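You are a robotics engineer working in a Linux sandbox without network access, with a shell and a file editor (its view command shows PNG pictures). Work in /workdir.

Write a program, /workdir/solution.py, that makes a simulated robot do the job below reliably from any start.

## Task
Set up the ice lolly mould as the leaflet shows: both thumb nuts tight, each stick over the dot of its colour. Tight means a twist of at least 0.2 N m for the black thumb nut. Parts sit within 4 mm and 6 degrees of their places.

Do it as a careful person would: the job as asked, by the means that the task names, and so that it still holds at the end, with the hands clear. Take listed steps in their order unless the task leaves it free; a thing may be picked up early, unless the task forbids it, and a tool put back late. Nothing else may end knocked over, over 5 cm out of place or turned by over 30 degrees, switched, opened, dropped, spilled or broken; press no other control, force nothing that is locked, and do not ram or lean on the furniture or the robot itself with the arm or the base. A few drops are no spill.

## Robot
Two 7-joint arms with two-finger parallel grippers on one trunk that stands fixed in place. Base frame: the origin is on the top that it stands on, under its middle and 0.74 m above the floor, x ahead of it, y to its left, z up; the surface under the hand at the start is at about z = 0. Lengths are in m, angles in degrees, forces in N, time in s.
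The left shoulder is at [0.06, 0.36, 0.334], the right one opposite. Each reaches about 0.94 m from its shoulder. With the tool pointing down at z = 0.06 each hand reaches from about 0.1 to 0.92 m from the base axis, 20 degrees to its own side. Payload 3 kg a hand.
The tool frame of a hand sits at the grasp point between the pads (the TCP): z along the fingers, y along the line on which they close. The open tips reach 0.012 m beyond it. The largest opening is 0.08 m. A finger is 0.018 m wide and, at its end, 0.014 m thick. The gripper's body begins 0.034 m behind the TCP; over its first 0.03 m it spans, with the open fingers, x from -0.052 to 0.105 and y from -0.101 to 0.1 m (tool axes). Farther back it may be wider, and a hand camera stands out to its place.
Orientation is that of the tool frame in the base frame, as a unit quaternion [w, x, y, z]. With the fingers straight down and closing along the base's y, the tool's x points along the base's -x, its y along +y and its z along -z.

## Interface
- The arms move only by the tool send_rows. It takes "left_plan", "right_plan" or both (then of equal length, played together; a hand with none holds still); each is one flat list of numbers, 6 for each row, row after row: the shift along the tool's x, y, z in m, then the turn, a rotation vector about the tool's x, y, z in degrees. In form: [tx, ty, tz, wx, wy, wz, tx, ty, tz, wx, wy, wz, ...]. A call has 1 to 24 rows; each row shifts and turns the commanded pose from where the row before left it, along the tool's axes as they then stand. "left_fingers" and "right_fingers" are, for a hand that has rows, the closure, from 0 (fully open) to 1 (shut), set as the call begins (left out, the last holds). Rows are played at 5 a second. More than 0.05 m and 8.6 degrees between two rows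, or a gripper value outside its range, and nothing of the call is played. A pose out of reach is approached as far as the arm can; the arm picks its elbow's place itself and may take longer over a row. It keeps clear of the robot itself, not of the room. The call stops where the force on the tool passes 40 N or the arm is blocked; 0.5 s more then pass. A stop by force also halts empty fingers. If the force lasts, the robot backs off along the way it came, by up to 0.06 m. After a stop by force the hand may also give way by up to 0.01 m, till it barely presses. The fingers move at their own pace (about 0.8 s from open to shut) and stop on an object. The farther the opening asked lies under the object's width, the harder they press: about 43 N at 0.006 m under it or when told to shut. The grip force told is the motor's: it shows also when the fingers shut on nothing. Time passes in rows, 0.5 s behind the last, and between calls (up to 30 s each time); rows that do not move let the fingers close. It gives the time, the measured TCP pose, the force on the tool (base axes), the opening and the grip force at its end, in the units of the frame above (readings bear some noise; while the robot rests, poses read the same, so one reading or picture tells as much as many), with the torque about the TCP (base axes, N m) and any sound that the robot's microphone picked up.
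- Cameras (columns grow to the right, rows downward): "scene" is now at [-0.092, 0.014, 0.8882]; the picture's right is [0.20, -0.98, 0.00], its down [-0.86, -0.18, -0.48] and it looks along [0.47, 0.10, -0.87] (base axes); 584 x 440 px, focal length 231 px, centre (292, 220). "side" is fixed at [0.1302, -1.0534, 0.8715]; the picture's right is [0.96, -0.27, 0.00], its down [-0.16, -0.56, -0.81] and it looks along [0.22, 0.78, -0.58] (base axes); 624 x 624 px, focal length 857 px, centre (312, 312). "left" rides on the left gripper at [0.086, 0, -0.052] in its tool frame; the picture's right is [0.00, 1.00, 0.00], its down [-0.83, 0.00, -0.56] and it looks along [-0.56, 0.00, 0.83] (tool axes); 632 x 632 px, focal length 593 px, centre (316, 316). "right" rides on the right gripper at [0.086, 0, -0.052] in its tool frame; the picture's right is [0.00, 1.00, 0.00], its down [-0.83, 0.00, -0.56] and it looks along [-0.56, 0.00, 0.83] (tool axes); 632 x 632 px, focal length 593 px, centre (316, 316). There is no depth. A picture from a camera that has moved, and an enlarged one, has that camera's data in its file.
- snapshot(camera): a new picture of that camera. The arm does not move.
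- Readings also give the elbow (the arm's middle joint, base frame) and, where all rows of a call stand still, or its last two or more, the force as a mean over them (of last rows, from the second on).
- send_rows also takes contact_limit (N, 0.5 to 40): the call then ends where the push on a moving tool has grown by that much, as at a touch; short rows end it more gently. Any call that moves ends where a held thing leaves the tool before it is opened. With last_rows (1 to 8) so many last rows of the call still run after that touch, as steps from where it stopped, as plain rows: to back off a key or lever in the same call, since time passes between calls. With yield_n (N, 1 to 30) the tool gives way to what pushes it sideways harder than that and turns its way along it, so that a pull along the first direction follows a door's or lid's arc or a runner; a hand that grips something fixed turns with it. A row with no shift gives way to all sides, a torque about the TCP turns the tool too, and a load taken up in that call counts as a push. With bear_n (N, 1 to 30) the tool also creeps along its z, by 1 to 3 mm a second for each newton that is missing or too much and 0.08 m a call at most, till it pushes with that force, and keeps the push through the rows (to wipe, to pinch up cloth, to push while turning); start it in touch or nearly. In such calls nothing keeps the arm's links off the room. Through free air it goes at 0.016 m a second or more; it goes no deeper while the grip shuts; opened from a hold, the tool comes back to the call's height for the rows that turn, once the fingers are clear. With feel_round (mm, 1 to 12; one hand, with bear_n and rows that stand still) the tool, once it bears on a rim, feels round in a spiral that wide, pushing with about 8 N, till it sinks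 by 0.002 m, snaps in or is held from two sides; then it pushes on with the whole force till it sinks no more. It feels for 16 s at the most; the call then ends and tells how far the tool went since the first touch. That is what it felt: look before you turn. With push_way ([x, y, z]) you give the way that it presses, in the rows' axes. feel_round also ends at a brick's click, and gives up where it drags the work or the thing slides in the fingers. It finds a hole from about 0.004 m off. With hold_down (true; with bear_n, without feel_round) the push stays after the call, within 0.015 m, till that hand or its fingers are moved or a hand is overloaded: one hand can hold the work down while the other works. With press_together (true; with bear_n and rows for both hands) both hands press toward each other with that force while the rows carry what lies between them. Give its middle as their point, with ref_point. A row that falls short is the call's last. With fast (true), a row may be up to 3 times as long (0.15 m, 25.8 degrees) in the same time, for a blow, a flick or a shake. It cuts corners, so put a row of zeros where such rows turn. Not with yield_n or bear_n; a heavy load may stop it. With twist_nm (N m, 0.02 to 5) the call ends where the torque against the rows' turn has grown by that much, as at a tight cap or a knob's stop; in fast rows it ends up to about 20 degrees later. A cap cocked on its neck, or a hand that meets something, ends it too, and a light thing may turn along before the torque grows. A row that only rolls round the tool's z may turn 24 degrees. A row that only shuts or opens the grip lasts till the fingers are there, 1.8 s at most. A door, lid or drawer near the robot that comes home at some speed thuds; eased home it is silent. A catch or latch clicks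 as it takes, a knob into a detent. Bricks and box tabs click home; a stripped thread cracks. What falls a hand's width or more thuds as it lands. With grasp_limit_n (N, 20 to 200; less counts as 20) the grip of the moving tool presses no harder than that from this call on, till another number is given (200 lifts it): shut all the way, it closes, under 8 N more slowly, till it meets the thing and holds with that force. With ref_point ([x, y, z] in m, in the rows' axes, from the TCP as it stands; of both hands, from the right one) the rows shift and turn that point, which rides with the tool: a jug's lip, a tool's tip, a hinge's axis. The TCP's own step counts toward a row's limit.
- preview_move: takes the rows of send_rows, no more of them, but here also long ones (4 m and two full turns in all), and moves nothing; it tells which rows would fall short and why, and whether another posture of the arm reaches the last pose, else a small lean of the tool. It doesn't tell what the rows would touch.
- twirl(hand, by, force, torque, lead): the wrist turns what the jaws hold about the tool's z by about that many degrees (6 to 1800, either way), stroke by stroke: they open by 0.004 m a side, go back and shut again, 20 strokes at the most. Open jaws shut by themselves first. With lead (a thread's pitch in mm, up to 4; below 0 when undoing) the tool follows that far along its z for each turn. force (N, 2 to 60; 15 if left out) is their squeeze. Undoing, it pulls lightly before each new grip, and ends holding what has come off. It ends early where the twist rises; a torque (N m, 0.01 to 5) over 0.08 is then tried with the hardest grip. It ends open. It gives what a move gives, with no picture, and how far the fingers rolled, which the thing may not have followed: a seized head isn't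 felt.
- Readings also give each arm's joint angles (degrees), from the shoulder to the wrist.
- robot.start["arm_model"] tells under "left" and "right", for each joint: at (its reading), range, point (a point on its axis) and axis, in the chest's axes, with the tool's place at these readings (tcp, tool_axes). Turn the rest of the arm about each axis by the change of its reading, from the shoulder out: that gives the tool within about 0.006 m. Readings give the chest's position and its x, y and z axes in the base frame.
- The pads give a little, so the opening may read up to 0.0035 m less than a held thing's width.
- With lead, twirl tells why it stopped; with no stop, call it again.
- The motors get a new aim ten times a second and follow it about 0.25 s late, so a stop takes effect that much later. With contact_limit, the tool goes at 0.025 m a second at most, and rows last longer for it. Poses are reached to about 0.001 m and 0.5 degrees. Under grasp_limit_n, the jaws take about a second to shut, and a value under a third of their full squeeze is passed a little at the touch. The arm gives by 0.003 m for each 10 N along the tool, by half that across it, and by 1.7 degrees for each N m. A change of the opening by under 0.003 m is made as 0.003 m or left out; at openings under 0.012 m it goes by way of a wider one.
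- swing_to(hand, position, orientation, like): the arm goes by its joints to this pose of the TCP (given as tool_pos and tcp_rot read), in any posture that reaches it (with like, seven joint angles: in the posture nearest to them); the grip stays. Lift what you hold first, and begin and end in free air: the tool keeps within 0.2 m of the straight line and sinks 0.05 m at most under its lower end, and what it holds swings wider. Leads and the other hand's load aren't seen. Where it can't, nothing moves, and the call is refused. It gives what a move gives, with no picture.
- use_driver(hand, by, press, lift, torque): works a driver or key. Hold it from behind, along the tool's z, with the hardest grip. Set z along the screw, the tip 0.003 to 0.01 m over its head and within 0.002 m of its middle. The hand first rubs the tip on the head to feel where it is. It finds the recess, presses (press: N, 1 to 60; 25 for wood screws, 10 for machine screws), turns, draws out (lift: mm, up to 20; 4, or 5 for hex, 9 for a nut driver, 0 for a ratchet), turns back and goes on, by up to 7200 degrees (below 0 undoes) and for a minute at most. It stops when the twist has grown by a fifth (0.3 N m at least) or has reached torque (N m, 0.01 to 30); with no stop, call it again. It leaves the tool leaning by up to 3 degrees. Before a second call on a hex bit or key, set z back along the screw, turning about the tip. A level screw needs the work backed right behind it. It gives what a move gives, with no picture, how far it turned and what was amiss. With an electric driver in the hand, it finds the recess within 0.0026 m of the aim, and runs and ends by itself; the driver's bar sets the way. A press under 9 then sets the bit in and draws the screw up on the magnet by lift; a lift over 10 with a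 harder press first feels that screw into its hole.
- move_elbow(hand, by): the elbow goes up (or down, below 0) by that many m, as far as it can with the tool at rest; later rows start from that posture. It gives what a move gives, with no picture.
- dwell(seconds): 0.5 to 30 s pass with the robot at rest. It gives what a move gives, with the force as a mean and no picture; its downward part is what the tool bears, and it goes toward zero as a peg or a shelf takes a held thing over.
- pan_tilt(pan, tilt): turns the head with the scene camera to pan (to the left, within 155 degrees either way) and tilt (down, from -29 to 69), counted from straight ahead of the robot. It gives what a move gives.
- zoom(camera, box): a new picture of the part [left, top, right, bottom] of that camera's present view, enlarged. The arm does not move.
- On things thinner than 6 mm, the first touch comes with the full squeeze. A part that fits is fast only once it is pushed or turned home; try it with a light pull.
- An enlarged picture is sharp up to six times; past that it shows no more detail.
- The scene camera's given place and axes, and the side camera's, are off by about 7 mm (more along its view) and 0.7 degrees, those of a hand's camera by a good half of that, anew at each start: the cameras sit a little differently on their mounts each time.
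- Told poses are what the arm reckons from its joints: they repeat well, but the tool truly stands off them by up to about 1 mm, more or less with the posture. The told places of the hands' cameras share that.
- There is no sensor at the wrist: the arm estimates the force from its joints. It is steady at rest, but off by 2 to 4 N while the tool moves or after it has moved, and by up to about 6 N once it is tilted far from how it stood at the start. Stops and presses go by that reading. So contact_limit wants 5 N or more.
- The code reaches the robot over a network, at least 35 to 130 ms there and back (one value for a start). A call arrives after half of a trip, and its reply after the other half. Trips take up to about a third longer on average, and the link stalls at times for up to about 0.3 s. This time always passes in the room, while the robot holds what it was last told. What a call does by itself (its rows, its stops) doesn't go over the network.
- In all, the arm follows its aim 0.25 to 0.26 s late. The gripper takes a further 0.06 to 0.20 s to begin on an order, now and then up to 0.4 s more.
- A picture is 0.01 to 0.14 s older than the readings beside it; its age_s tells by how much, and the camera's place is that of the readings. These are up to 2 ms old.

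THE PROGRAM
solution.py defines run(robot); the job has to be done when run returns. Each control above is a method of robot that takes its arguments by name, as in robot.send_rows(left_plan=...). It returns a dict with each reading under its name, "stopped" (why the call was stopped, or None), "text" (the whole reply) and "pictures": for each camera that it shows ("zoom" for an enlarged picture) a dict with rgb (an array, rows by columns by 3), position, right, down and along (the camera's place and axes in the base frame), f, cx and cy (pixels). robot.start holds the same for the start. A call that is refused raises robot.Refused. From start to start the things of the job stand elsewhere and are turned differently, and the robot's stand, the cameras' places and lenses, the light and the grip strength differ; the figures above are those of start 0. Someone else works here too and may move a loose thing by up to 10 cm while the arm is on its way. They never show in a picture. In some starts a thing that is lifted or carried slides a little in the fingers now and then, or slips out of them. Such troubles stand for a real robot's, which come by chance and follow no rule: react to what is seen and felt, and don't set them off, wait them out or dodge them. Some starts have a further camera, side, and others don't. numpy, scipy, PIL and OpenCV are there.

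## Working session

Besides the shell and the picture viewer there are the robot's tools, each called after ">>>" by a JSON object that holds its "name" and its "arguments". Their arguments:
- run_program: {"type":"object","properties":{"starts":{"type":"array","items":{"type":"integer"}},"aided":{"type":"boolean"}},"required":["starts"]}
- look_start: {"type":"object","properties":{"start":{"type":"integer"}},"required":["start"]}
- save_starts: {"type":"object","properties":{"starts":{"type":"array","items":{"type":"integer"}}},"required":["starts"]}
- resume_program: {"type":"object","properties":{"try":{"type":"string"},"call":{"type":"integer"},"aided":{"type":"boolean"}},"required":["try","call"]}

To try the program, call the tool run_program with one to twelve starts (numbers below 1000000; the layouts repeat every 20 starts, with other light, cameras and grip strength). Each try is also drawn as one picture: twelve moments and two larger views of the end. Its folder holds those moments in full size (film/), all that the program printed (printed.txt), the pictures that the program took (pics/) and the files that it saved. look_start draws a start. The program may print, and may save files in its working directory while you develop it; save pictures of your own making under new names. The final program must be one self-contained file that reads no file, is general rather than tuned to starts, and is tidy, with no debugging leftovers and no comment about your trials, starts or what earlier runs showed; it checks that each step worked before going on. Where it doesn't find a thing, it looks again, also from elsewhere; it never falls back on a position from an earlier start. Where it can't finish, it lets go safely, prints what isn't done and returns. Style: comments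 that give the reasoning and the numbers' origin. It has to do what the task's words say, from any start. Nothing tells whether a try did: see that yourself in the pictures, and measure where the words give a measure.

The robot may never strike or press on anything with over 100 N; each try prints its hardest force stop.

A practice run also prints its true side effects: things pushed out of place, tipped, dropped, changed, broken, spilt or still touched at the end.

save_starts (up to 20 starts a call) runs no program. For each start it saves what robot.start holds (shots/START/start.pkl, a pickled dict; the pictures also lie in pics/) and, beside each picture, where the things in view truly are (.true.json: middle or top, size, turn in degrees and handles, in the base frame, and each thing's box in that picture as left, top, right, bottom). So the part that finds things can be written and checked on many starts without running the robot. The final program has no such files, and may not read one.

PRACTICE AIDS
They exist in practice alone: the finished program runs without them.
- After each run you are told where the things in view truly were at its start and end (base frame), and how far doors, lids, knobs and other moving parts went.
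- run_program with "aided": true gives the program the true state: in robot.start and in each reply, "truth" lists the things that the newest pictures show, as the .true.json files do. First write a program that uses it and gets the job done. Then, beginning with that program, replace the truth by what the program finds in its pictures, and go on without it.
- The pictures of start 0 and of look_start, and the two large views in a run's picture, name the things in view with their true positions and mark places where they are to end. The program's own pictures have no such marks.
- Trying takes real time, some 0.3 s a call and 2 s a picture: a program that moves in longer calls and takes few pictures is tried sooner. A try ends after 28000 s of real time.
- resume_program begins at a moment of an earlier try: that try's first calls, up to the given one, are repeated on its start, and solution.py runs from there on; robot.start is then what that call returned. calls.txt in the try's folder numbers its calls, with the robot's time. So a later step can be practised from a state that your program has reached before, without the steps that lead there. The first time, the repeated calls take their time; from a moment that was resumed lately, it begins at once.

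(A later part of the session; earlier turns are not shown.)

>>> {"name": "run_program", "arguments": {"starts": [120,121,122,123,124,125,126,127,128,129,130,131], "aided": true}}

```text
start 120: the program ran to its end; ended at 1686 s after 937 calls; force stops 0; side effects: none; picture: runs/031_start120/film.png
truly, at the start (base frame, m): lolly mould frame middle [0.291, 0.13, 0.056], turned -90.0 degrees; lolly mould cup middle [0.406, 0.235, 0.041], turned -138.0 degrees; lolly stick middle [0.317, -0.189, 0.055], turned -76.0 degrees; lolly mould cup middle [0.184, 0.13, 0.041], turned -27.0 degrees; lolly stick middle [0.38, -0.112, 0.055], turned -76.0 degrees; lolly mould cup middle [0.47, 0.14, 0.041], turned -50.0 degrees; lolly stick middle [0.331, -0.248, 0.055], turned -76.0 degrees; lolly mould cup middle [0.232, 0.587, 0.041], turned -52.0 degrees; lolly stick middle [0.394, -0.17, 0.055], turned -76.0 degrees; lolly mould cup middle [0.149, 0.223, 0.041], turned 168.0 degrees; lolly stick middle [0.409, -0.228, 0.055], turned -76.0 degrees; lolly mould cup middle [0.531, 0.546, 0.041], turned 179.0 degrees; lolly stick middle [0.302, -0.131, 0.055], turned -76.0 degrees; stick guide bar middle [0.327, -0.313, 0.034], turned 14.0 degrees; black thumb nut middle [0.203, -0.169, 0.028], turned -76.0 degrees; black thumb nut middle [0.223, -0.247, 0.028], turned -76.0 degrees
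truly, at the end (base frame, m): lolly mould frame middle [0.292, 0.129, 0.056], turned -91.0 degrees; lolly mould cup middle [0.292, 0.112, 0.05], turned -91.0 degrees; lolly stick middle [0.292, 0.112, 0.09], turned 89.0 degrees; lolly mould cup middle [0.292, 0.183, 0.05], turned -91.0 degrees; lolly stick middle [0.292, 0.184, 0.09], turned -91.0 degrees; lolly mould cup middle [0.293, 0.219, 0.05], turned -90.0 degrees; lolly stick middle [0.292, 0.076, 0.09], turned 89.0 degrees; lolly mould cup middle [0.292, 0.076, 0.05], turned 89.0 degrees; lolly stick middle [0.294, 0.22, 0.09], turned 89.0 degrees; lolly mould cup middle [0.293, 0.148, 0.05], turned 89.0 degrees; lolly stick middle [0.292, 0.148, 0.09], turned -91.0 degrees; lolly mould cup middle [0.291, 0.039, 0.05], turned 89.0 degrees; lolly stick middle [0.29, 0.04, 0.09], turned -91.0 degrees; stick guide bar middle [0.292, 0.13, 0.095], turned 89.0 degrees; black thumb nut middle [0.294, 0.255, 0.107], turned -110.0 degrees; black thumb nut middle [0.29, 0.003, 0.107], turned -97.0 degrees
INJECT c
Trouble: the cup slipped out of the fingers.
INJECT n
Trouble: the thumb nut slipped out of the fingers.
The mould is set up, and both nuts are tight.

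start 121: the program ran to its end; ended at 1644 s after 826 calls; force stops 0; side effects: none; picture: runs/031_start121/film.png
truly, at the start (base frame, m): lolly mould frame middle [0.281, -0.211, 0.056], turned -88.0 degrees; lolly mould cup middle [0.122, -0.101, 0.041], turned 158.0 degrees; lolly stick middle [0.34, -0.494, 0.055], turned -78.0 degrees; lolly mould cup middle [0.127, 0.231, 0.041], turned -61.0 degrees; lolly stick middle [0.407, -0.419, 0.055], turned -78.0 degrees; lolly mould cup middle [0.407, -0.252, 0.041], turned 86.0 degrees; lolly stick middle [0.352, -0.552, 0.055], turned -78.0 degrees; lolly mould cup middle [0.524, 0.299, 0.041], turned 100.0 degrees; lolly stick middle [0.419, -0.478, 0.055], turned -78.0 degrees; lolly mould cup middle [0.141, 0.056, 0.041], turned -129.0 degrees; lolly stick middle [0.431, -0.536, 0.055], turned -78.0 degrees; lolly mould cup middle [0.312, 0.335, 0.041], turned 28.0 degrees; lolly stick middle [0.328, -0.435, 0.055], turned -78.0 degrees; stick guide bar middle [0.345, -0.618, 0.034], turned 12.0 degrees; black thumb nut middle [0.228, -0.468, 0.028], turned -78.0 degrees; black thumb nut middle [0.244, -0.547, 0.028], turned -78.0 degrees
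truly, at the end (base frame, m): lolly mould frame middle [0.313, -0.205, 0.056], turned -73.0 degrees; lolly mould cup middle [0.319, -0.223, 0.05], turned -73.0 degrees; lolly stick middle [0.34, -0.494, 0.055], turned -78.0 degrees; lolly mould cup middle [0.297, -0.153, 0.05], turned 106.0 degrees; lolly stick middle [0.451, -0.2, 0.014], turned 177.0 degrees; lolly mould cup middle [0.329, -0.257, 0.05], turned 107.0 degrees; lolly stick middle [0.352, -0.552, 0.055], turned -78.0 degrees; lolly mould cup middle [0.308, -0.188, 0.05], turned 107.0 degrees; lolly stick middle [0.419, -0.478, 0.055], turned -78.0 degrees; lolly mould cup middle [0.34, -0.291, 0.05], turned -73.0 degrees; lolly stick middle [0.431, -0.536, 0.055], turned -78.0 degrees; lolly mould cup middle [0.287, -0.118, 0.05], turned -73.0 degrees; lolly stick middle [0.479, 0.312, 0.014], turned -91.0 degrees; stick guide bar middle [0.313, -0.206, 0.095], turned 107.0 degrees; black thumb nut middle [0.277, -0.084, 0.107], turned -84.0 degrees; black thumb nut middle [0.192, -0.317, 0.008], turned 139.0 degrees
INJECT n
Trouble: the thumb nut slipped out of the fingers.
Trouble: no hand gets at the thumb nut.
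Trouble: no hand gets at the thumb nut.
Trouble: no hand gets at the thumb nut.
Trouble: no hand gets at the thumb nut.
Trouble: no hand gets at the thumb nut.
Trouble: no hand gets at the thumb nut.
Trouble: no hand gets at the thumb nut.
Trouble: no hand gets at the thumb nut.
Trouble: no hand gets at the thumb nut.
Trouble: no hand gets at the thumb nut.
Not done: a thumb nut is not in its place; a pink stick is not in its place; a pink stick is not in its place; a yellow stick is not in its place; a yellow stick is not in its place; a green stick is not in its place; a green stick is not in its place.

start 122: the program ran to its end; ended at 1497 s after 831 calls; force stops 0; side effects: none; picture: runs/031_start122/film.png
truly, at the start (base frame, m): lolly mould frame middle [0.315, 0.151, 0.056], turned 5.0 degrees; lolly mould cup middle [0.475, 0.329, 0.041], turned 24.0 degrees; lolly stick middle [0.325, -0.098, 0.055], turned -105.0 degrees; lolly mould cup middle [0.285, 0.53, 0.045], turned -90.0 degrees; lolly stick middle [0.418, -0.06, 0.055], turned -105.0 degrees; lolly mould cup middle [0.286, 0.317, 0.041], turned -90.0 degrees; lolly stick middle [0.31, -0.156, 0.055], turned -105.0 degrees; lolly mould cup middle [0.339, 0.727, 0.041], turned -13.0 degrees; lolly stick middle [0.402, -0.118, 0.055], turned -105.0 degrees; lolly mould cup middle [0.485, 0.726, 0.041], turned 163.0 degrees; lolly stick middle [0.387, -0.176, 0.055], turned -105.0 degrees; lolly mould cup middle [0.513, 0.503, 0.041], turned 158.0 degrees; lolly stick middle [0.341, -0.04, 0.055], turned -105.0 degrees; stick guide bar middle [0.274, -0.211, 0.034], turned -15.0 degrees; black thumb nut middle [0.236, -0.025, 0.028], turned -105.0 degrees; black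 thumb nut middle [0.215, -0.102, 0.028], turned -105.0 degrees
truly, at the end (base frame, m): lolly mould frame middle [0.314, 0.151, 0.056], turned 5.0 degrees; lolly mould cup middle [0.26, 0.146, 0.05], turned 5.0 degrees; lolly stick middle [0.331, 0.151, 0.09], turned 5.0 degrees; lolly mould cup middle [0.297, 0.148, 0.05], turned -175.0 degrees; lolly stick middle [0.403, 0.158, 0.09], turned -175.0 degrees; lolly mould cup middle [0.225, 0.142, 0.05], turned -175.0 degrees; lolly stick middle [0.368, 0.156, 0.09], turned -175.0 degrees; lolly mould cup middle [0.333, 0.152, 0.05], turned 5.0 degrees; lolly stick middle [0.224, 0.141, 0.09], turned 6.0 degrees; lolly mould cup middle [0.368, 0.156, 0.05], turned 5.0 degrees; lolly stick middle [0.296, 0.148, 0.09], turned 5.0 degrees; lolly mould cup middle [0.403, 0.159, 0.05], turned 5.0 degrees; lolly stick middle [0.26, 0.145, 0.09], turned 5.0 degrees; stick guide bar middle [0.314, 0.15, 0.095], turned -175.0 degrees; black thumb nut middle [0.189, 0.139, 0.107], turned -46.0 degrees; black thumb nut middle [0.44, 0.162, 0.107], turned 153.0 degrees
INJECT c
Trouble: the cup slipped out of the fingers.
INJECT b
Trouble: the guide bar slipped out of the fingers.
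The mould is set up, and both nuts are tight.

start 123: the program ran to its end; ended at 1880 s after 1020 calls; force stops 1, the hardest at 40 N; side effects: none; picture: runs/031_start123/film.png
truly, at the start (base frame, m): lolly mould frame middle [0.22, 0.016, 0.056], turned 16.0 degrees; lolly mould cup middle [0.33, 0.531, 0.041], turned 74.0 degrees; lolly stick middle [0.335, -0.237, 0.055], turned -84.0 degrees; lolly mould cup middle [0.285, 0.33, 0.045], turned -90.0 degrees; lolly stick middle [0.408, -0.169, 0.055], turned -84.0 degrees; lolly mould cup middle [0.438, -0.046, 0.041], turned -154.0 degrees; lolly stick middle [0.341, -0.296, 0.055], turned -84.0 degrees; lolly mould cup middle [0.224, 0.158, 0.041], turned -101.0 degrees; lolly stick middle [0.415, -0.228, 0.055], turned -84.0 degrees; lolly mould cup middle [0.405, 0.33, 0.045], turned -90.0 degrees; lolly stick middle [0.421, -0.288, 0.055], turned -84.0 degrees; lolly mould cup middle [0.458, 0.023, 0.041], turned -110.0 degrees; lolly stick middle [0.329, -0.177, 0.055], turned -84.0 degrees; stick guide bar middle [0.328, -0.361, 0.034], turned 6.0 degrees; black thumb nut middle [0.226, -0.201, 0.028], turned -84.0 degrees; black thumb nut middle [0.234, -0.28, 0.028], turned -84.0 degrees
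truly, at the end (base frame, m): lolly mould frame middle [0.216, 0.021, 0.056], turned 19.0 degrees; lolly mould cup middle [0.131, -0.008, 0.05], turned 19.0 degrees; lolly stick middle [0.233, 0.027, 0.09], turned -164.0 degrees; lolly mould cup middle [0.198, 0.016, 0.05], turned 19.0 degrees; lolly stick middle [0.164, 0.005, 0.09], turned 19.0 degrees; lolly mould cup middle [0.267, 0.039, 0.05], turned 19.0 degrees; lolly stick middle [0.268, 0.038, 0.09], turned -162.0 degrees; lolly mould cup middle [0.233, 0.028, 0.05], turned 18.0 degrees; lolly stick middle [0.131, -0.007, 0.09], turned 18.0 degrees; lolly mould cup middle [0.165, 0.004, 0.05], turned 18.0 degrees; lolly stick middle [0.199, 0.015, 0.09], turned 19.0 degrees; lolly mould cup middle [0.301, 0.05, 0.05], turned -161.0 degrees; lolly stick middle [0.301, 0.049, 0.09], turned -163.0 degrees; stick guide bar middle [0.216, 0.021, 0.095], turned -162.0 degrees; black thumb nut middle [0.096, -0.019, 0.107], turned -142.0 degrees; black thumb nut middle [0.335, 0.062, 0.107], turned 70.0 degrees
INJECT s
Trouble: the yellow stick slipped out of the fingers.
INJECT s
Trouble: the yellow stick slipped out of the fingers.
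The mould is set up, and both nuts are tight.

start 124: the program ran to its end; ended at 1248 s after 801 calls; force stops 0; side effects: none; picture: runs/031_start124/film.png
truly, at the start (base frame, m): lolly mould frame middle [0.254, -0.137, 0.056], turned -7.0 degrees; lolly mould cup middle [0.435, 0.319, 0.041], turned -103.0 degrees; lolly stick middle [0.348, -0.403, 0.055], turned -111.0 degrees; lolly mould cup middle [0.175, 0.055, 0.041], turned -91.0 degrees; lolly stick middle [0.444, -0.375, 0.055], turned -111.0 degrees; lolly mould cup middle [0.103, -0.014, 0.041], turned -86.0 degrees; lolly stick middle [0.327, -0.46, 0.055], turned -111.0 degrees; lolly mould cup middle [0.333, 0.35, 0.041], turned -166.0 degrees; lolly stick middle [0.423, -0.432, 0.055], turned -111.0 degrees; lolly mould cup middle [0.405, 0.13, 0.045], turned -90.0 degrees; lolly stick middle [0.401, -0.488, 0.055], turned -111.0 degrees; lolly mould cup middle [0.459, -0.13, 0.041], turned -97.0 degrees; lolly stick middle [0.369, -0.347, 0.055], turned -111.0 degrees; stick guide bar middle [0.286, -0.511, 0.034], turned -21.0 degrees; black thumb nut middle [0.266, -0.322, 0.028], turned -111.0 degrees; black thumb nut middle [0.238, -0.397, 0.028], turned -111.0 degrees
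truly, at the end (base frame, m): lolly mould frame middle [0.259, -0.117, 0.056], turned -16.0 degrees; lolly mould cup middle [0.207, -0.101, 0.05], turned 164.0 degrees; lolly stick middle [0.348, -0.403, 0.055], turned -111.0 degrees; lolly mould cup middle [0.311, -0.131, 0.05], turned 164.0 degrees; lolly stick middle [0.444, -0.375, 0.055], turned -111.0 degrees; lolly mould cup middle [0.277, -0.121, 0.05], turned -16.0 degrees; lolly stick middle [0.327, -0.46, 0.055], turned -111.0 degrees; lolly mould cup middle [0.346, -0.141, 0.05], turned -16.0 degrees; lolly stick middle [0.423, -0.432, 0.055], turned -111.0 degrees; lolly mould cup middle [0.152, -0.219, 0.012], turned 49.0 degrees; lolly stick middle [0.401, -0.488, 0.055], turned -111.0 degrees; lolly mould cup middle [0.242, -0.111, 0.05], turned 164.0 degrees; lolly stick middle [0.369, -0.347, 0.055], turned -111.0 degrees; stick guide bar middle [0.286, -0.511, 0.034], turned -21.0 degrees; black thumb nut middle [0.42, -0.05, 0.008], turned -99.0 degrees; black thumb nut middle [0.238, -0.397, 0.028], turned -111.0 degrees
INJECT c
Trouble: the cup slipped out of the fingers.
Trouble: the right arm has no clear way.
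Trouble: the left arm fell short: None.
Trouble: the left arm fell short: None.
Trouble: the right arm has no clear way.
Trouble: the right arm fell short: None.
Trouble: the left arm fell short: None.
Trouble: the left arm fell short: None.
Trouble: the left arm fell short: None.
Trouble: no hand gets at the cup.
Trouble: no hand gets at the cup.
Not done: a cup is not in its place; a guide bar is not in its place; a thumb nut is not in its place; a thumb nut is not in its place; a pink stick is not in its place; a pink stick is not in its place; a yellow stick is not in its place; a yellow stick is not in its place; a green stick is not in its place; a green stick is not in its place.

start 125: the program ran to its end; ended at 1295 s after 735 calls; force stops 0; side effects: none; picture: runs/031_start125/film.png
truly, at the start (base frame, m): lolly mould frame middle [0.201, 0.149, 0.056], turned -172.0 degrees; lolly mould cup middle [0.263, 0.37, 0.041], turned 160.0 degrees; lolly stick middle [0.312, -0.087, 0.055], turned -89.0 degrees; lolly mould cup middle [0.307, 0.528, 0.045], turned -90.0 degrees; lolly stick middle [0.391, -0.025, 0.055], turned -89.0 degrees; lolly mould cup middle [0.466, 0.212, 0.041], turned -124.0 degrees; lolly stick middle [0.314, -0.147, 0.055], turned -89.0 degrees; lolly mould cup middle [0.154, 0.486, 0.041], turned 105.0 degrees; lolly stick middle [0.392, -0.085, 0.055], turned -89.0 degrees; lolly mould cup middle [0.356, 0.332, 0.041], turned -120.0 degrees; lolly stick middle [0.394, -0.145, 0.055], turned -89.0 degrees; lolly mould cup middle [0.321, 0.687, 0.041], turned -168.0 degrees; lolly stick middle [0.311, -0.027, 0.055], turned -89.0 degrees; stick guide bar middle [0.295, -0.21, 0.034], turned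 1.0 degrees; black thumb nut middle [0.207, -0.042, 0.028], turned -89.0 degrees; black thumb nut middle [0.208, -0.122, 0.028], turned -89.0 degrees
truly, at the end (base frame, m): lolly mould frame middle [0.2, 0.183, 0.056], turned 173.0 degrees; lolly mould cup middle [0.146, 0.189, 0.05], turned 173.0 degrees; lolly stick middle [0.312, -0.087, 0.055], turned -89.0 degrees; lolly mould cup middle [0.289, 0.172, 0.05], turned 173.0 degrees; lolly stick middle [0.391, -0.025, 0.055], turned -89.0 degrees; lolly mould cup middle [0.218, 0.181, 0.05], turned 173.0 degrees; lolly stick middle [0.314, -0.147, 0.055], turned -89.0 degrees; lolly mould cup middle [0.111, 0.194, 0.05], turned -7.0 degrees; lolly stick middle [0.392, -0.085, 0.055], turned -89.0 degrees; lolly mould cup middle [0.183, 0.185, 0.05], turned -7.0 degrees; lolly stick middle [0.394, -0.145, 0.055], turned -89.0 degrees; lolly mould cup middle [0.255, 0.176, 0.05], turned 173.0 degrees; lolly stick middle [0.311, -0.027, 0.055], turned -89.0 degrees; stick guide bar middle [0.2, 0.183, 0.095], turned 173.0 degrees; black thumb nut middle [0.075, 0.198, 0.114], turned -122.0 degrees; black thumb nut middle [0.325, 0.168, 0.107], turned -30.0 degrees
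INJECT b
Trouble: the guide bar slipped out of the fingers.
INJECT n
Trouble: the thumb nut slipped out of the fingers.
Trouble: no hand gets at the thumb nut.
Trouble: no hand gets at the thumb nut.
Trouble: no hand gets at the thumb nut.
Trouble: no hand gets at the thumb nut.
Trouble: no hand gets at the thumb nut.
Trouble: no hand gets at the thumb nut.
Trouble: no hand gets at the thumb nut.
Trouble: no hand gets at the thumb nut.
Trouble: no hand gets at the thumb nut.
Not done: a thumb nut is not tight; a pink stick is not in its place; a pink stick is not in its place; a yellow stick is not in its place; a yellow stick is not in its place; a green stick is not in its place; a green stick is not in its place.

start 126: the program ran to its end; ended at 2171 s after 1183 calls; force stops 1, the hardest at 60 N; side effects: none; picture: runs/031_start126/film.png
truly, at the start (base frame, m): lolly mould frame middle [0.35, 0.23, 0.056], turned -90.0 degrees; lolly mould cup middle [0.528, 0.547, 0.041], turned -78.0 degrees; lolly stick middle [0.331, -0.063, 0.055], turned -100.0 degrees; lolly mould cup middle [0.399, 0.74, 0.041], turned -69.0 degrees; lolly stick middle [0.42, -0.017, 0.055], turned -100.0 degrees; lolly mould cup middle [0.18, 0.453, 0.041], turned 145.0 degrees; lolly stick middle [0.321, -0.122, 0.055], turned -100.0 degrees; lolly stick middle [0.41, -0.076, 0.055], turned -100.0 degrees; lolly mould cup middle [0.222, 0.2, 0.041], turned 46.0 degrees; lolly stick middle [0.4, -0.135, 0.055], turned -100.0 degrees; lolly mould cup middle [0.477, 0.202, 0.041], turned -22.0 degrees; lolly stick middle [0.341, -0.004, 0.055], turned -100.0 degrees; stick guide bar middle [0.291, -0.18, 0.034], turned -10.0 degrees; black thumb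 nut middle [0.236, 0.002, 0.028], turned -100.0 degrees; black thumb nut middle [0.222, -0.077, 0.028], turned -100.0 degrees; lolly leaflet middle [0.629, 0.225, 0.133], turned -90.0 degrees
truly, at the end (base frame, m): lolly mould frame middle [0.348, 0.23, 0.056], turned -90.0 degrees; lolly mould cup middle [0.349, 0.176, 0.05], turned -90.0 degrees; lolly stick middle [0.348, 0.213, 0.09], turned -91.0 degrees; lolly mould cup middle [0.349, 0.14, 0.05], turned 90.0 degrees; lolly stick middle [0.35, 0.284, 0.09], turned 90.0 degrees; lolly mould cup middle [0.348, 0.32, 0.05], turned 90.0 degrees; lolly stick middle [0.348, 0.249, 0.09], turned -90.0 degrees; lolly mould cup middle [0.349, 0.212, 0.05], turned 90.0 degrees; lolly stick middle [0.35, 0.32, 0.09], turned 90.0 degrees; lolly mould cup middle [0.348, 0.284, 0.05], turned 90.0 degrees; lolly stick middle [0.348, 0.176, 0.09], turned -90.0 degrees; lolly mould cup middle [0.348, 0.248, 0.05], turned -90.0 degrees; lolly stick middle [0.348, 0.141, 0.09], turned 90.0 degrees; stick guide bar middle [0.349, 0.23, 0.095], turned 90.0 degrees; black thumb nut middle [0.348, 0.104, 0.107], turned -151.0 degrees; black thumb nut middle [0.349, 0.356, 0.107], turned 63.0 degrees
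INJECT n
Trouble: the thumb nut slipped out of the fingers.
INJECT n
Trouble: the thumb nut slipped out of the fingers.
Trouble: the right arm fell short: stopped in row 5 (right hand): the force on the tool passed its limit at 60 N (the readings are from after the stop); the commanded pose is now the measured one.
Trouble: the thumb nut is not where it was.
Trouble: the thumb nut is not where it was.
Trouble: no loose thumb nut was found.
The mould is set up, and both nuts are tight.

start 127: the program ran to its end; ended at 1601 s after 926 calls; force stops 1, the hardest at 40 N; side effects: none; picture: runs/031_start127/film.png
truly, at the start (base frame, m): lolly mould frame middle [0.297, 0.0, 0.056], turned -93.0 degrees; lolly mould cup middle [0.15, 0.147, 0.041], turned -176.0 degrees; lolly stick middle [0.37, -0.268, 0.055], turned -89.0 degrees; lolly mould cup middle [0.16, 0.046, 0.041], turned -25.0 degrees; lolly stick middle [0.449, -0.207, 0.055], turned -89.0 degrees; lolly mould cup middle [0.472, 0.004, 0.041], turned -3.0 degrees; lolly stick middle [0.371, -0.328, 0.055], turned -89.0 degrees; lolly mould cup middle [0.468, 0.522, 0.041], turned 36.0 degrees; lolly stick middle [0.45, -0.267, 0.055], turned -89.0 degrees; lolly mould cup middle [0.509, 0.289, 0.041], turned -169.0 degrees; lolly stick middle [0.451, -0.327, 0.055], turned -89.0 degrees; lolly mould cup middle [0.441, -0.072, 0.041], turned 7.0 degrees; lolly stick middle [0.369, -0.208, 0.055], turned -89.0 degrees; stick guide bar middle [0.352, -0.391, 0.034], turned 1.0 degrees; black thumb nut middle [0.265, -0.222, 0.028], turned -89.0 degrees; black thumb nut middle [0.266, -0.302, 0.028], turned -89.0 degrees
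truly, at the end (base frame, m): lolly mould frame middle [0.296, 0.0, 0.056], turned -94.0 degrees; lolly mould cup middle [0.303, 0.089, 0.05], turned -94.0 degrees; lolly stick middle [0.302, 0.089, 0.09], turned -94.0 degrees; lolly mould cup middle [0.292, -0.054, 0.05], turned -94.0 degrees; lolly stick middle [0.289, -0.09, 0.09], turned 88.0 degrees; lolly mould cup middle [0.296, 0.017, 0.05], turned -94.0 degrees; lolly stick middle [0.291, -0.054, 0.09], turned -94.0 degrees; lolly mould cup middle [0.299, 0.053, 0.05], turned -94.0 degrees; lolly stick middle [0.294, -0.019, 0.09], turned 87.0 degrees; lolly mould cup middle [0.294, -0.018, 0.05], turned 86.0 degrees; lolly stick middle [0.296, 0.018, 0.09], turned -93.0 degrees; lolly mould cup middle [0.289, -0.09, 0.05], turned 86.0 degrees; lolly stick middle [0.299, 0.053, 0.09], turned 86.0 degrees; stick guide bar middle [0.296, 0.0, 0.095], turned 86.0 degrees; black thumb nut middle [0.305, 0.125, 0.107], turned 21.0 degrees; black thumb nut middle [0.286, -0.126, 0.107], turned -179.0 degrees
INJECT c
Trouble: the cup slipped out of the fingers.
INJECT n
Trouble: the thumb nut slipped out of the fingers.
Trouble: the left arm fell short: None.
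Trouble: the left arm fell short: None.
The mould is set up, and both nuts are tight.

start 128: the program ran to its end; ended at 2046 s after 1063 calls; force stops 1, the hardest at 40 N; side effects: none; picture: runs/031_start128/film.png
truly, at the start (base frame, m): lolly mould frame middle [0.31, 0.203, 0.056], turned -91.0 degrees; lolly mould cup middle [0.285, 0.61, 0.045], turned -90.0 degrees; lolly stick middle [0.33, -0.092, 0.055], turned -93.0 degrees; lolly mould cup middle [0.353, 0.7, 0.041], turned -101.0 degrees; lolly stick middle [0.413, -0.036, 0.055], turned -93.0 degrees; lolly mould cup middle [0.436, 0.238, 0.041], turned 19.0 degrees; lolly stick middle [0.327, -0.152, 0.055], turned -93.0 degrees; lolly mould cup middle [0.439, 0.311, 0.041], turned 40.0 degrees; lolly stick middle [0.41, -0.096, 0.055], turned -93.0 degrees; lolly mould cup middle [0.405, 0.53, 0.045], turned -90.0 degrees; lolly stick middle [0.407, -0.156, 0.055], turned -93.0 degrees; lolly mould cup middle [0.405, 0.45, 0.045], turned -90.0 degrees; lolly stick middle [0.334, -0.032, 0.055], turned -93.0 degrees; stick guide bar middle [0.304, -0.213, 0.034], turned -3.0 degrees; black thumb nut middle [0.228, -0.039, 0.028], turned -93.0 degrees; black thumb nut middle [0.224, -0.119, 0.028], turned -93.0 degrees
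truly, at the end (base frame, m): lolly mould frame middle [0.292, 0.203, 0.056], turned -98.0 degrees; lolly mould cup middle [0.289, 0.186, 0.05], turned 82.0 degrees; lolly stick middle [0.305, 0.292, 0.09], turned -98.0 degrees; lolly mould cup middle [0.284, 0.149, 0.05], turned 82.0 degrees; lolly stick middle [0.28, 0.114, 0.09], turned 82.0 degrees; lolly mould cup middle [0.299, 0.256, 0.05], turned 82.0 degrees; lolly stick middle [0.284, 0.15, 0.09], turned -98.0 degrees; lolly mould cup middle [0.305, 0.293, 0.05], turned 82.0 degrees; lolly stick middle [0.29, 0.185, 0.09], turned -98.0 degrees; lolly mould cup middle [0.279, 0.114, 0.05], turned -98.0 degrees; lolly stick middle [0.296, 0.222, 0.09], turned 82.0 degrees; lolly mould cup middle [0.295, 0.221, 0.05], turned 82.0 degrees; lolly stick middle [0.299, 0.256, 0.09], turned -98.0 degrees; stick guide bar middle [0.292, 0.203, 0.095], turned 82.0 degrees; black thumb nut middle [0.31, 0.328, 0.107], turned -76.0 degrees; black thumb nut middle [0.275, 0.078, 0.107], turned 116.0 degrees
INJECT b
Trouble: the guide bar slipped out of the fingers.
Trouble: no loose guide bar was found.
INJECT s
Trouble: the pink stick slipped out of the fingers.
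The mould is set up, and both nuts are tight.

start 129: the program ran to its end; ended at 1770 s after 956 calls; force stops 0; side effects: none; picture: runs/031_start129/film.png
truly, at the start (base frame, m): lolly mould frame middle [0.268, -0.126, 0.056], turned -179.0 degrees; lolly mould cup middle [0.168, 0.021, 0.041], turned -75.0 degrees; lolly stick middle [0.346, -0.405, 0.055], turned -106.0 degrees; lolly mould cup middle [0.398, -0.001, 0.041], turned 162.0 degrees; lolly stick middle [0.44, -0.37, 0.055], turned -106.0 degrees; lolly mould cup middle [0.183, 0.206, 0.041], turned 3.0 degrees; lolly stick middle [0.329, -0.462, 0.055], turned -106.0 degrees; lolly mould cup middle [0.537, 0.409, 0.041], turned -3.0 degrees; lolly stick middle [0.423, -0.427, 0.055], turned -106.0 degrees; lolly mould cup middle [0.272, 0.02, 0.041], turned 89.0 degrees; lolly stick middle [0.406, -0.485, 0.055], turned -106.0 degrees; lolly mould cup middle [0.469, -0.05, 0.041], turned -5.0 degrees; lolly stick middle [0.363, -0.347, 0.055], turned -106.0 degrees; stick guide bar middle [0.292, -0.517, 0.034], turned -16.0 degrees; black thumb nut middle [0.259, -0.33, 0.028], turned -106.0 degrees; black thumb nut middle [0.236, -0.407, 0.028], turned -106.0 degrees
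truly, at the end (base frame, m): lolly mould frame middle [0.266, -0.124, 0.056], turned -180.0 degrees; lolly mould cup middle [0.176, -0.125, 0.05], turned 0.0 degrees; lolly stick middle [0.247, -0.124, 0.09], turned 0.0 degrees; lolly mould cup middle [0.248, -0.125, 0.05], turned 0.0 degrees; lolly stick middle [0.32, -0.125, 0.09], turned -180.0 degrees; lolly mould cup middle [0.356, -0.124, 0.05], turned 0.0 degrees; lolly stick middle [0.212, -0.124, 0.09], turned 0.0 degrees; lolly mould cup middle [0.284, -0.125, 0.05], turned -180.0 degrees; lolly stick middle [0.356, -0.124, 0.09], turned 0.0 degrees; lolly mould cup middle [0.213, -0.125, 0.05], turned 0.0 degrees; lolly stick middle [0.283, -0.123, 0.09], turned 0.0 degrees; lolly mould cup middle [0.32, -0.125, 0.05], turned 180.0 degrees; lolly stick middle [0.176, -0.125, 0.09], turned 0.0 degrees; stick guide bar middle [0.266, -0.124, 0.095], turned 0.0 degrees; black thumb nut middle [0.14, -0.125, 0.107], turned -66.0 degrees; black thumb nut middle [0.392, -0.124, 0.107], turned 149.0 degrees
INJECT c
Trouble: the cup slipped out of the fingers.
Trouble: the cup slipped out of the fingers.
INJECT n
Trouble: the thumb nut slipped out of the fingers.
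Trouble: the fingers met something on the way to the thumb nut.
The mould is set up, and both nuts are tight.

start 130: the program ran to its end; ended at 1748 s after 965 calls; force stops 0; side effects: none; picture: runs/031_start130/film.png
truly, at the start (base frame, m): lolly mould frame middle [0.234, 0.119, 0.056], turned -132.0 degrees; lolly mould cup middle [0.322, 0.605, 0.041], turned 92.0 degrees; lolly stick middle [0.384, -0.144, 0.055], turned -90.0 degrees; lolly mould cup middle [0.285, 0.43, 0.045], turned -90.0 degrees; lolly stick middle [0.463, -0.083, 0.055], turned -90.0 degrees; lolly mould cup middle [0.44, 0.271, 0.041], turned -22.0 degrees; lolly stick middle [0.384, -0.204, 0.055], turned -90.0 degrees; lolly mould cup middle [0.418, 0.633, 0.041], turned 0.0 degrees; lolly stick middle [0.464, -0.143, 0.055], turned -90.0 degrees; lolly mould cup middle [0.431, 0.152, 0.041], turned 67.0 degrees; lolly stick middle [0.464, -0.203, 0.055], turned -90.0 degrees; lolly mould cup middle [0.447, 0.016, 0.041], turned 69.0 degrees; lolly stick middle [0.383, -0.084, 0.055], turned -90.0 degrees; stick guide bar middle [0.364, -0.267, 0.034], turned 0.0 degrees; black thumb nut middle [0.278, -0.097, 0.028], turned -90.0 degrees; black thumb nut middle [0.279, -0.177, 0.028], turned -90.0 degrees
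truly, at the end (base frame, m): lolly mould frame middle [0.234, 0.117, 0.056], turned -133.0 degrees; lolly mould cup middle [0.198, 0.078, 0.05], turned -133.0 degrees; lolly stick middle [0.296, 0.182, 0.09], turned 47.0 degrees; lolly mould cup middle [0.246, 0.13, 0.05], turned 47.0 degrees; lolly stick middle [0.173, 0.051, 0.09], turned 47.0 degrees; lolly mould cup middle [0.222, 0.104, 0.05], turned -133.0 degrees; lolly stick middle [0.198, 0.077, 0.09], turned 47.0 degrees; lolly mould cup middle [0.173, 0.051, 0.05], turned -133.0 degrees; lolly stick middle [0.222, 0.105, 0.09], turned -133.0 degrees; lolly mould cup middle [0.295, 0.183, 0.05], turned -133.0 degrees; lolly stick middle [0.247, 0.13, 0.09], turned 47.0 degrees; lolly mould cup middle [0.27, 0.157, 0.05], turned 47.0 degrees; lolly stick middle [0.271, 0.156, 0.09], turned 47.0 degrees; stick guide bar middle [0.234, 0.117, 0.095], turned 47.0 degrees; black thumb nut middle [0.32, 0.209, 0.107], turned 41.0 degrees; black thumb nut middle [0.149, 0.025, 0.107], turned -77.0 degrees
INJECT c
Trouble: the cup slipped out of the fingers.
INJECT c
Trouble: the cup slipped out of the fingers.
The mould is set up, and both nuts are tight.

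start 131: the program ran to its end; ended at 1784 s after 1062 calls; force stops 0; side effects: none; picture: runs/031_start131/film.png
truly, at the start (base frame, m): lolly mould frame middle [0.262, -0.105, 0.056], turned -149.0 degrees; lolly mould cup middle [0.094, 0.103, 0.041], turned 73.0 degrees; lolly stick middle [0.345, -0.382, 0.055], turned -85.0 degrees; lolly mould cup middle [0.146, 0.222, 0.041], turned -40.0 degrees; lolly stick middle [0.419, -0.315, 0.055], turned -85.0 degrees; lolly mould cup middle [0.377, 0.065, 0.041], turned 177.0 degrees; lolly stick middle [0.35, -0.441, 0.055], turned -85.0 degrees; lolly mould cup middle [0.548, 0.319, 0.041], turned 20.0 degrees; lolly stick middle [0.425, -0.375, 0.055], turned -85.0 degrees; lolly mould cup middle [0.237, 0.44, 0.041], turned -58.0 degrees; lolly stick middle [0.43, -0.435, 0.055], turned -85.0 degrees; lolly mould cup middle [0.382, 0.423, 0.041], turned 158.0 degrees; lolly stick middle [0.34, -0.322, 0.055], turned -85.0 degrees; stick guide bar middle [0.335, -0.506, 0.034], turned 5.0 degrees; black thumb nut middle [0.236, -0.344, 0.028], turned -85.0 degrees; black thumb nut middle [0.243, -0.423, 0.028], turned -85.0 degrees
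truly, at the end (base frame, m): lolly mould frame middle [0.262, -0.104, 0.056], turned -150.0 degrees; lolly mould cup middle [0.339, -0.059, 0.05], turned 30.0 degrees; lolly stick middle [0.247, -0.114, 0.09], turned 30.0 degrees; lolly mould cup middle [0.277, -0.096, 0.05], turned 30.0 degrees; lolly stick middle [0.309, -0.078, 0.09], turned 30.0 degrees; lolly mould cup middle [0.308, -0.077, 0.05], turned -150.0 degrees; lolly stick middle [0.215, -0.131, 0.09], turned -150.0 degrees; lolly mould cup middle [0.247, -0.113, 0.05], turned 30.0 degrees; lolly stick middle [0.34, -0.06, 0.09], turned 30.0 degrees; lolly mould cup middle [0.215, -0.131, 0.05], turned 30.0 degrees; lolly stick middle [0.278, -0.096, 0.09], turned 30.0 degrees; lolly mould cup middle [0.184, -0.149, 0.05], turned 30.0 degrees; lolly stick middle [0.184, -0.149, 0.09], turned 30.0 degrees; stick guide bar middle [0.262, -0.104, 0.095], turned 30.0 degrees; black thumb nut middle [0.371, -0.041, 0.107], turned -56.0 degrees; black thumb nut middle [0.153, -0.167, 0.107], turned -133.0 degrees
Trouble: the right arm fell short: None.
INJECT n
Trouble: the thumb nut slipped out of the fingers.
Trouble: the fingers met something on the way to the thumb nut.
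Trouble: the yellow stick slipped out of the fingers.
INJECT s
Trouble: the green stick slipped out of the fingers.
The mould is set up, and both nuts are tight.
```

```bash
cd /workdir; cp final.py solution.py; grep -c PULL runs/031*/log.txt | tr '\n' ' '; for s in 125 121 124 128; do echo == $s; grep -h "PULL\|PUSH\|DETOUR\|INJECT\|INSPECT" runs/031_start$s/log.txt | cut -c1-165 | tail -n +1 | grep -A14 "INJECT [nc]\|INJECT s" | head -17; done
```

```text
runs/031_start120/log.txt:2 runs/031_start121/log.txt:1 runs/031_start122/log.txt:0 runs/031_start123/log.txt:2 runs/031_start124/log.txt:1 runs/031_start125/log.txt:1 runs/031_start126/log.txt:0 runs/031_start127/log.txt:0 runs/031_start128/log.txt:4 runs/031_start129/log.txt:0 runs/031_start130/log.txt:2 runs/031_start131/log.txt:0 == 125
INJECT n (122.0 76.4 165.1 y-81.9 t179.8)
INSPECT thumb nut [122.  77.  30.] 3 (120.8 77.4 15.8 y148.1 t4.9) 0.76
PULL 0 right -10 (0.0 0.0 -13.0 y90.0 t0.0) (200.7 148.8 0.0 y7.8 t0.0) (200.9 183.9 0.0 y-8.2 t0.0)
INSPECT thumb nut [121.  77.  20.] 3 (121.1 77.5 15.4 y-108.5 t1.5) 0.87
DETOUR thumb nut right 4.7 0.7 10 True (0.0 0.0 -13.0 y-165.0 t0.0) (121.2 77.3 15.0 y-108.5 t0.0) (420.0 70.0 15.0 y-75.0 t0.0)
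== 121
INJECT n (241.4 -297.9 167.5 y-178.5 t140.1)
INSPECT thumb nut [ 228. -468.   24.] 3 (230.1 -475.2 31.6 y-125.4 t162.5) 0.22
INSPECT thumb nut [ 192. -316.   20.] 3 (191.7 -317.5 10.6 y-6.5 t4.2) 0.87
PULL 0 left -20 (0.0 0.0 -13.0 y120.0 t0.0) (280.2 -210.5 0.0 y91.6 t0.0) (314.7 -204.6 0.0 y107.6 t0.0)
INSPECT thumb nut [ 192. -317.   20.] 3 (192.0 -317.1 -0.2 y-61.3 t176.2) 0.98
DETOUR yellow stick right 4.5 3.4 -50 False (0.0 0.0 -20.0 y-90.0 t0.0) (407.1 -420.2 106.0 y-76.7 t2.5) (450.0 -149.6 6.0 y180.0 t98.5)
INSPECT yellow stick [ 450. -200.   20.] 3 (452.5 -149.8 6.3 y177.8 t98.2) 1.0
DETOUR yellow stick right 4.5 7.7 -50 False (0.0 0.0 -20.0 y-90.0 t0.0) (328.8 -436.5 106.0 y-77.7 t2.2) (429.6 310.0 6.0 y-90.0 t98.5)
INSPECT yellow stick [480. 310.  20.] 3 (429.1 312.4 7.1 y-90.9 t98.4) 0.98
== 124
INJECT c (184.4 -191.6 232.5 y-7.1 t180.0)
INSPECT cup [ 185. -245.   20.] 3 (157.6 -276.6 15.5 y-130.3 t83.2) 0.76
DETOUR cup right 5.5 0.5 0 True (0.0 0.0 -11.0 y90.0 t0.0) (103.6 -13.7 81.9 y93.4 t0.0) (330.0 -50.0 82.0 y-30.0 t0.0)
PULL 1 left 10 (0.0 0.0 -13.0 y120.0 t0.0) (254.4 -137.2 0.0 y172.8 t0.0) (258.8 -116.6 0.0 y163.2 t0.0)
INSPECT cup [ 184. -245.   20.] 3 (157.3 -276.3 15.7 y-133.3 t82.9) 0.77
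DETOUR cup left 11.2 6.0 -90 True (0.0 0.0 -11.0 y0.0 t0.0) (157.2 -276.4 16.0 y-129.8 t84.4) (570.0 320.8 16.0 y90.0 t84.4)
DETOUR cup left 11.2 6.0 -90 True (0.0 0.0 -11.0 y0.0 t0.0) (157.2 -276.4 16.0 y-129.8 t84.4) (570.0 320.8 16.0 y90.0 t84.4)
PUSH cup left True False [-39.  10.   0.] (184.3 -244.9 24.0 y30.0 t180.0)
INSPECT cup [ 166. -240.   20.] 3 (138.9 -272.1 16.0 y44.0 t83.1) 0.76
PUSH cup left True True [39. 10.  0.] (165.4 -241.2 26.7 y-90.0 t155.0)
INSPECT cup [ 204. -231.   20.] 3 (173.0 -262.3 16.6 y25.4 t85.3) 0.77
DETOUR thumb nut left 2.2 0.7 -10 False (0.0 0.0 -13.0 y45.0 t0.0) (266.1 -322.0 35.0 y149.9 t0.0) (420.0 -50.0 15.0 y165.0 t0.0)
DETOUR thumb nut left 2.2 0.7 -10 False (0.0 0.0 -13.0 y45.0 t0.0) (266.1 -322.0 35.0 y149.9 t0.0) (420.0 -50.0 15.0 y165.0 t0.0)
DETOUR cup right 18.5 14.0 0 True (11.9 -17.3 -14.5 y-135.0 t90.0) (172.9 -262.2 16.0 y47.6 t84.4) (570.0 320.8 16.0 y-90.0 t84.4)
DETOUR cup left 18.6 13.6 0 True (11.6 -16.4 -14.5 y-120.0 t90.0) (174.0 -263.0 16.0 y49.3 t84.4) (570.0 320.8 16.0 y-90.0 t84.4)
== 128
INJECT s (368.2 187.4 243.9 y178.7 t179.7)
INSPECT pink stick [363. 121.  20.] 3 (374.1 89.2 12.0 y30.9 t86.2) 0.77
PULL 0 right 0 (0.0 0.0 -13.0 y-75.0 t0.0) (309.8 201.4 0.0 y88.6 t0.0) (275.2 207.2 0.0 y72.6 t0.0)
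INSPECT pink stick [356. 137.  20.] 3 (371.7 87.4 2.8 y65.8 t94.8) 0.91
DETOUR pink stick left 12.0 12.1 0 True (-2.5 6.3 -40.0 y-105.0 t90.0) (371.4 87.2 2.8 y108.0 t94.0) (415.4 175.9 2.8 y120.0 t94.0)
INSPECT pink stick [390. 220.  20.] 3 (416.0 176.9 3.0 y59.8 t94.9) 0.89
PULL 0 right 0 (0.0 0.0 -13.0 y-75.0 t0.0) (282.9 205.2 0.0 y77.7 t0.0) (309.8 201.4 0.0 y88.6 t0.0)
```

```bash
cd /workdir && grep -h -B3 "passed its limit" runs/031*/log.txt | grep -v "TROUBLE\|snapshot" | cut -c1-260; echo; grep -h -A16 "^PULL" runs/031_start128/log.txt | grep "PULL\|contact_limit\|^base" | cut -c1-200
```

```text
  #782 1499.0 (2429) send_rows l  p[0.0959, -0.0165, 0.134] F[0.6, -1.2, -3.0] g0.0349/0.0 q[83, -5, 2, 160, 1, 25, -108]
  #783 1500.8 (2430) send_rows l {'contact_limit': 8} p[0.0958, -0.0166, 0.1142] F[1.9, 0.5, -0.4] g0.0349/0.0 q[82, -1, 2, 160, 1, 21, -108]
  #784 1501.8 (2433) send_rows l {'grasp_limit_n': 200, 'fingers': 1.0} p[0.0956, -0.0167, 0.1143] F[2.2, -1.5, 0.0] g0.0259/33.8 q[82, -1, 2, 160, 1, 21, -108]
  #785 1502.9 (2438) send_rows l {'contact_limit': 20} p[0.0964, -0.0185, 0.1143] F[1.9, -0.4, 1.6] g0.0262/32.6 q[82, -1, 2, 160, 1, 21, -107] !! stopped in row 3 (left hand): the force on the tool passed its limit at 40 N (the readings are from after the sto
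--
see thumb nut (285.2 143.5 15.0 y61.8 t0.0) (288.8 144.2 15.2 y66.6 t0.0) 0.44 True
see thumb nut (285.2 143.5 15.0 y61.8 t0.0) (289.0 143.8 15.3 y57.2 t0.0) 0.54 True
  #438 700.2 (916) send_rows r  p[0.2855, 0.1449, 0.0794] F[-0.7, 0.2, -0.2] g0.0419/0.1 q[84, 29, -10, 121, -54, 46, -44] !! stopped in row 5 (right hand): the force on the tool passed its limit at 60 N (the readings are from after the stop); the commanded po
--
miss [0.21 0.32 0.19]
  #819 1456.3 (2425) send_rows l {'contact_limit': 6} p[0.2953, -0.0909, 0.1954] F[1.0, -0.5, -0.2] g0.0052/23.4 q[45, 6, 16, 133, 4, 44, -123]
entry (-1.3, -0.7) 8.1
  #820 1459.2 (2434) send_rows l {'contact_limit': 6} p[0.2949, -0.0907, 0.1489] F[1.2, -1.8, 0.2] g0.0052/23.5 q[46, 12, 16, 134, 2, 37, -122] !! stopped in row 11 (left hand): the force on the tool passed its limit at 40 N (the readings are from after the st
--
  #432 836.2 (1117) send_rows r  p[0.2603, 0.2168, 0.1384] F[0.5, -0.3, 0.5] g0.0025/0.1 q[99, 27, -25, 118, -24, 34, 96]
  #433 837.5 (1118) send_rows r  p[0.2598, 0.2174, 0.069] F[1.0, -0.1, 0.7] g0.0025/0.2 q[98, 36, -24, 117, -24, 27, 99]
  #434 842.9 (1123) send_rows r {'contact_limit': 5} p[0.2599, 0.2165, 0.0236] F[1.5, -0.4, -0.2] g0.0025/0.0 q[97, 42, -24, 115, -24, 23, 101]
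  #435 844.0 (1124) send_rows r {'contact_limit': 5} p[0.2594, 0.2166, 0.0231] F[2.2, 0.5, -0.6] g0.0025/0.0 q[97, 42, -24, 115, -24, 23, 101] !! stopped in row 2 (right hand): the force on the tool passed its limit at 40 N (the readings are from after the sto

PULL 0 right 0 (0.0 0.0 -13.0 y75.0 t0.0) (309.4 204.3 0.0 y89.1 t0.0) (344.2 208.6 0.0 y105.1 t0.0)
base frame (309.4 204.3 0.0 y89.1 t0.0) (309.0 203.3 0.3 y89.2 t0.1) 0.99
  #298 495.8 (626) send_rows r {'contact_limit': 8} p[0.3067, 0.0771, 0.1144] F[-0.4, 0.6, -0.2] g0.035/0.0 q[60, 14, 1, 137, 0, 28, -104]
  #300 501.2 (655) send_rows r {'contact_limit': 20} p[0.3765, 0.0867, 0.1114] F[-0.3, 1.2, -5.3] g0.0073/36.7 q[55, 20, 0, 128, 0, 32, -125]
PULL 0 right 0 (0.0 0.0 -13.0 y15.0 t0.0) (343.1 209.7 0.0 y103.5 t0.0) (309.4 204.3 0.0 y89.1 t0.0)
base guide bar (343.1 209.7 99.0 y103.5 t0.0) (342.8 209.6 99.5 y103.5 t0.1) 0.95
base frame (342.8 209.6 0.0 y103.5 t0.0) (342.9 209.4 0.1 y103.7 t0.1) 0.87
  #515 954.0 (1308) send_rows r {'contact_limit': 8} p[0.3723, 0.0875, 0.1144] F[2.4, 0.3, -0.3] g0.0353/0.1 q[53, 20, 2, 128, -1, 32, -62]
  #517 959.2 (1349) send_rows r {'contact_limit': 20} p[0.3075, 0.0777, 0.1116] F[2.5, -0.9, -5.0] g0.0073/37.2 q[59, 15, 2, 137, -1, 28, -43]
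base guide bar (309.4 204.3 99.0 y89.1 t0.0) (310.0 201.8 99.6 y88.6 t0.1) 0.94
PULL 0 right 0 (0.0 0.0 -13.0 y-75.0 t0.0) (309.8 201.4 0.0 y88.6 t0.0) (275.2 207.2 0.0 y72.6 t0.0)
base guide bar (309.8 201.4 99.0 y88.6 t0.0) (310.0 201.6 99.1 y88.7 t0.0) 0.96
base frame (310.0 201.6 0.0 y88.7 t0.0) (310.2 201.2 -0.0 y88.7 t0.1) 0.98
  #845 1732.9 (2700) send_rows r {'contact_limit': 8} p[0.3071, 0.0757, 0.1141] F[1.1, -0.4, -0.3] g0.035/0.1 q[54, 14, 6, 137, -3, 28, 49]
  #847 1737.9 (2722) send_rows r {'contact_limit': 20} p[0.2558, 0.0815, 0.1143] F[-2.1, -7.1, 3.0] g0.0244/36.4 q[60, 12, 6, 141, -2, 28, 67] !! stopped in row 15 (right hand): the force on the tool 
PULL 0 right 0 (0.0 0.0 -13.0 y-75.0 t0.0) (282.9 205.2 0.0 y77.7 t0.0) (309.8 201.4 0.0 y88.6 t0.0)
base guide bar (282.9 205.2 99.0 y77.7 t0.0) (282.8 205.6 98.9 y77.7 t0.0) 0.94
base frame (282.8 205.6 0.0 y77.7 t0.0) (283.0 205.2 -0.3 y77.8 t0.1) 0.98
  #934 1875.9 (2889) send_rows r {'contact_limit': 8} p[0.2559, 0.082, 0.1137] F[1.5, -1.2, -0.5] g0.0353/0.1 q[49, 13, 16, 141, -8, 27, 69]
  #936 1878.9 (2899) send_rows r {'contact_limit': 20} p[0.2745, 0.0784, 0.1134] F[7.8, -5.0, 1.6] g0.0246/37.5 q[47, 13, 16, 140, -8, 28, 64] !! stopped in row 6 (right hand): the force on the tool c
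```

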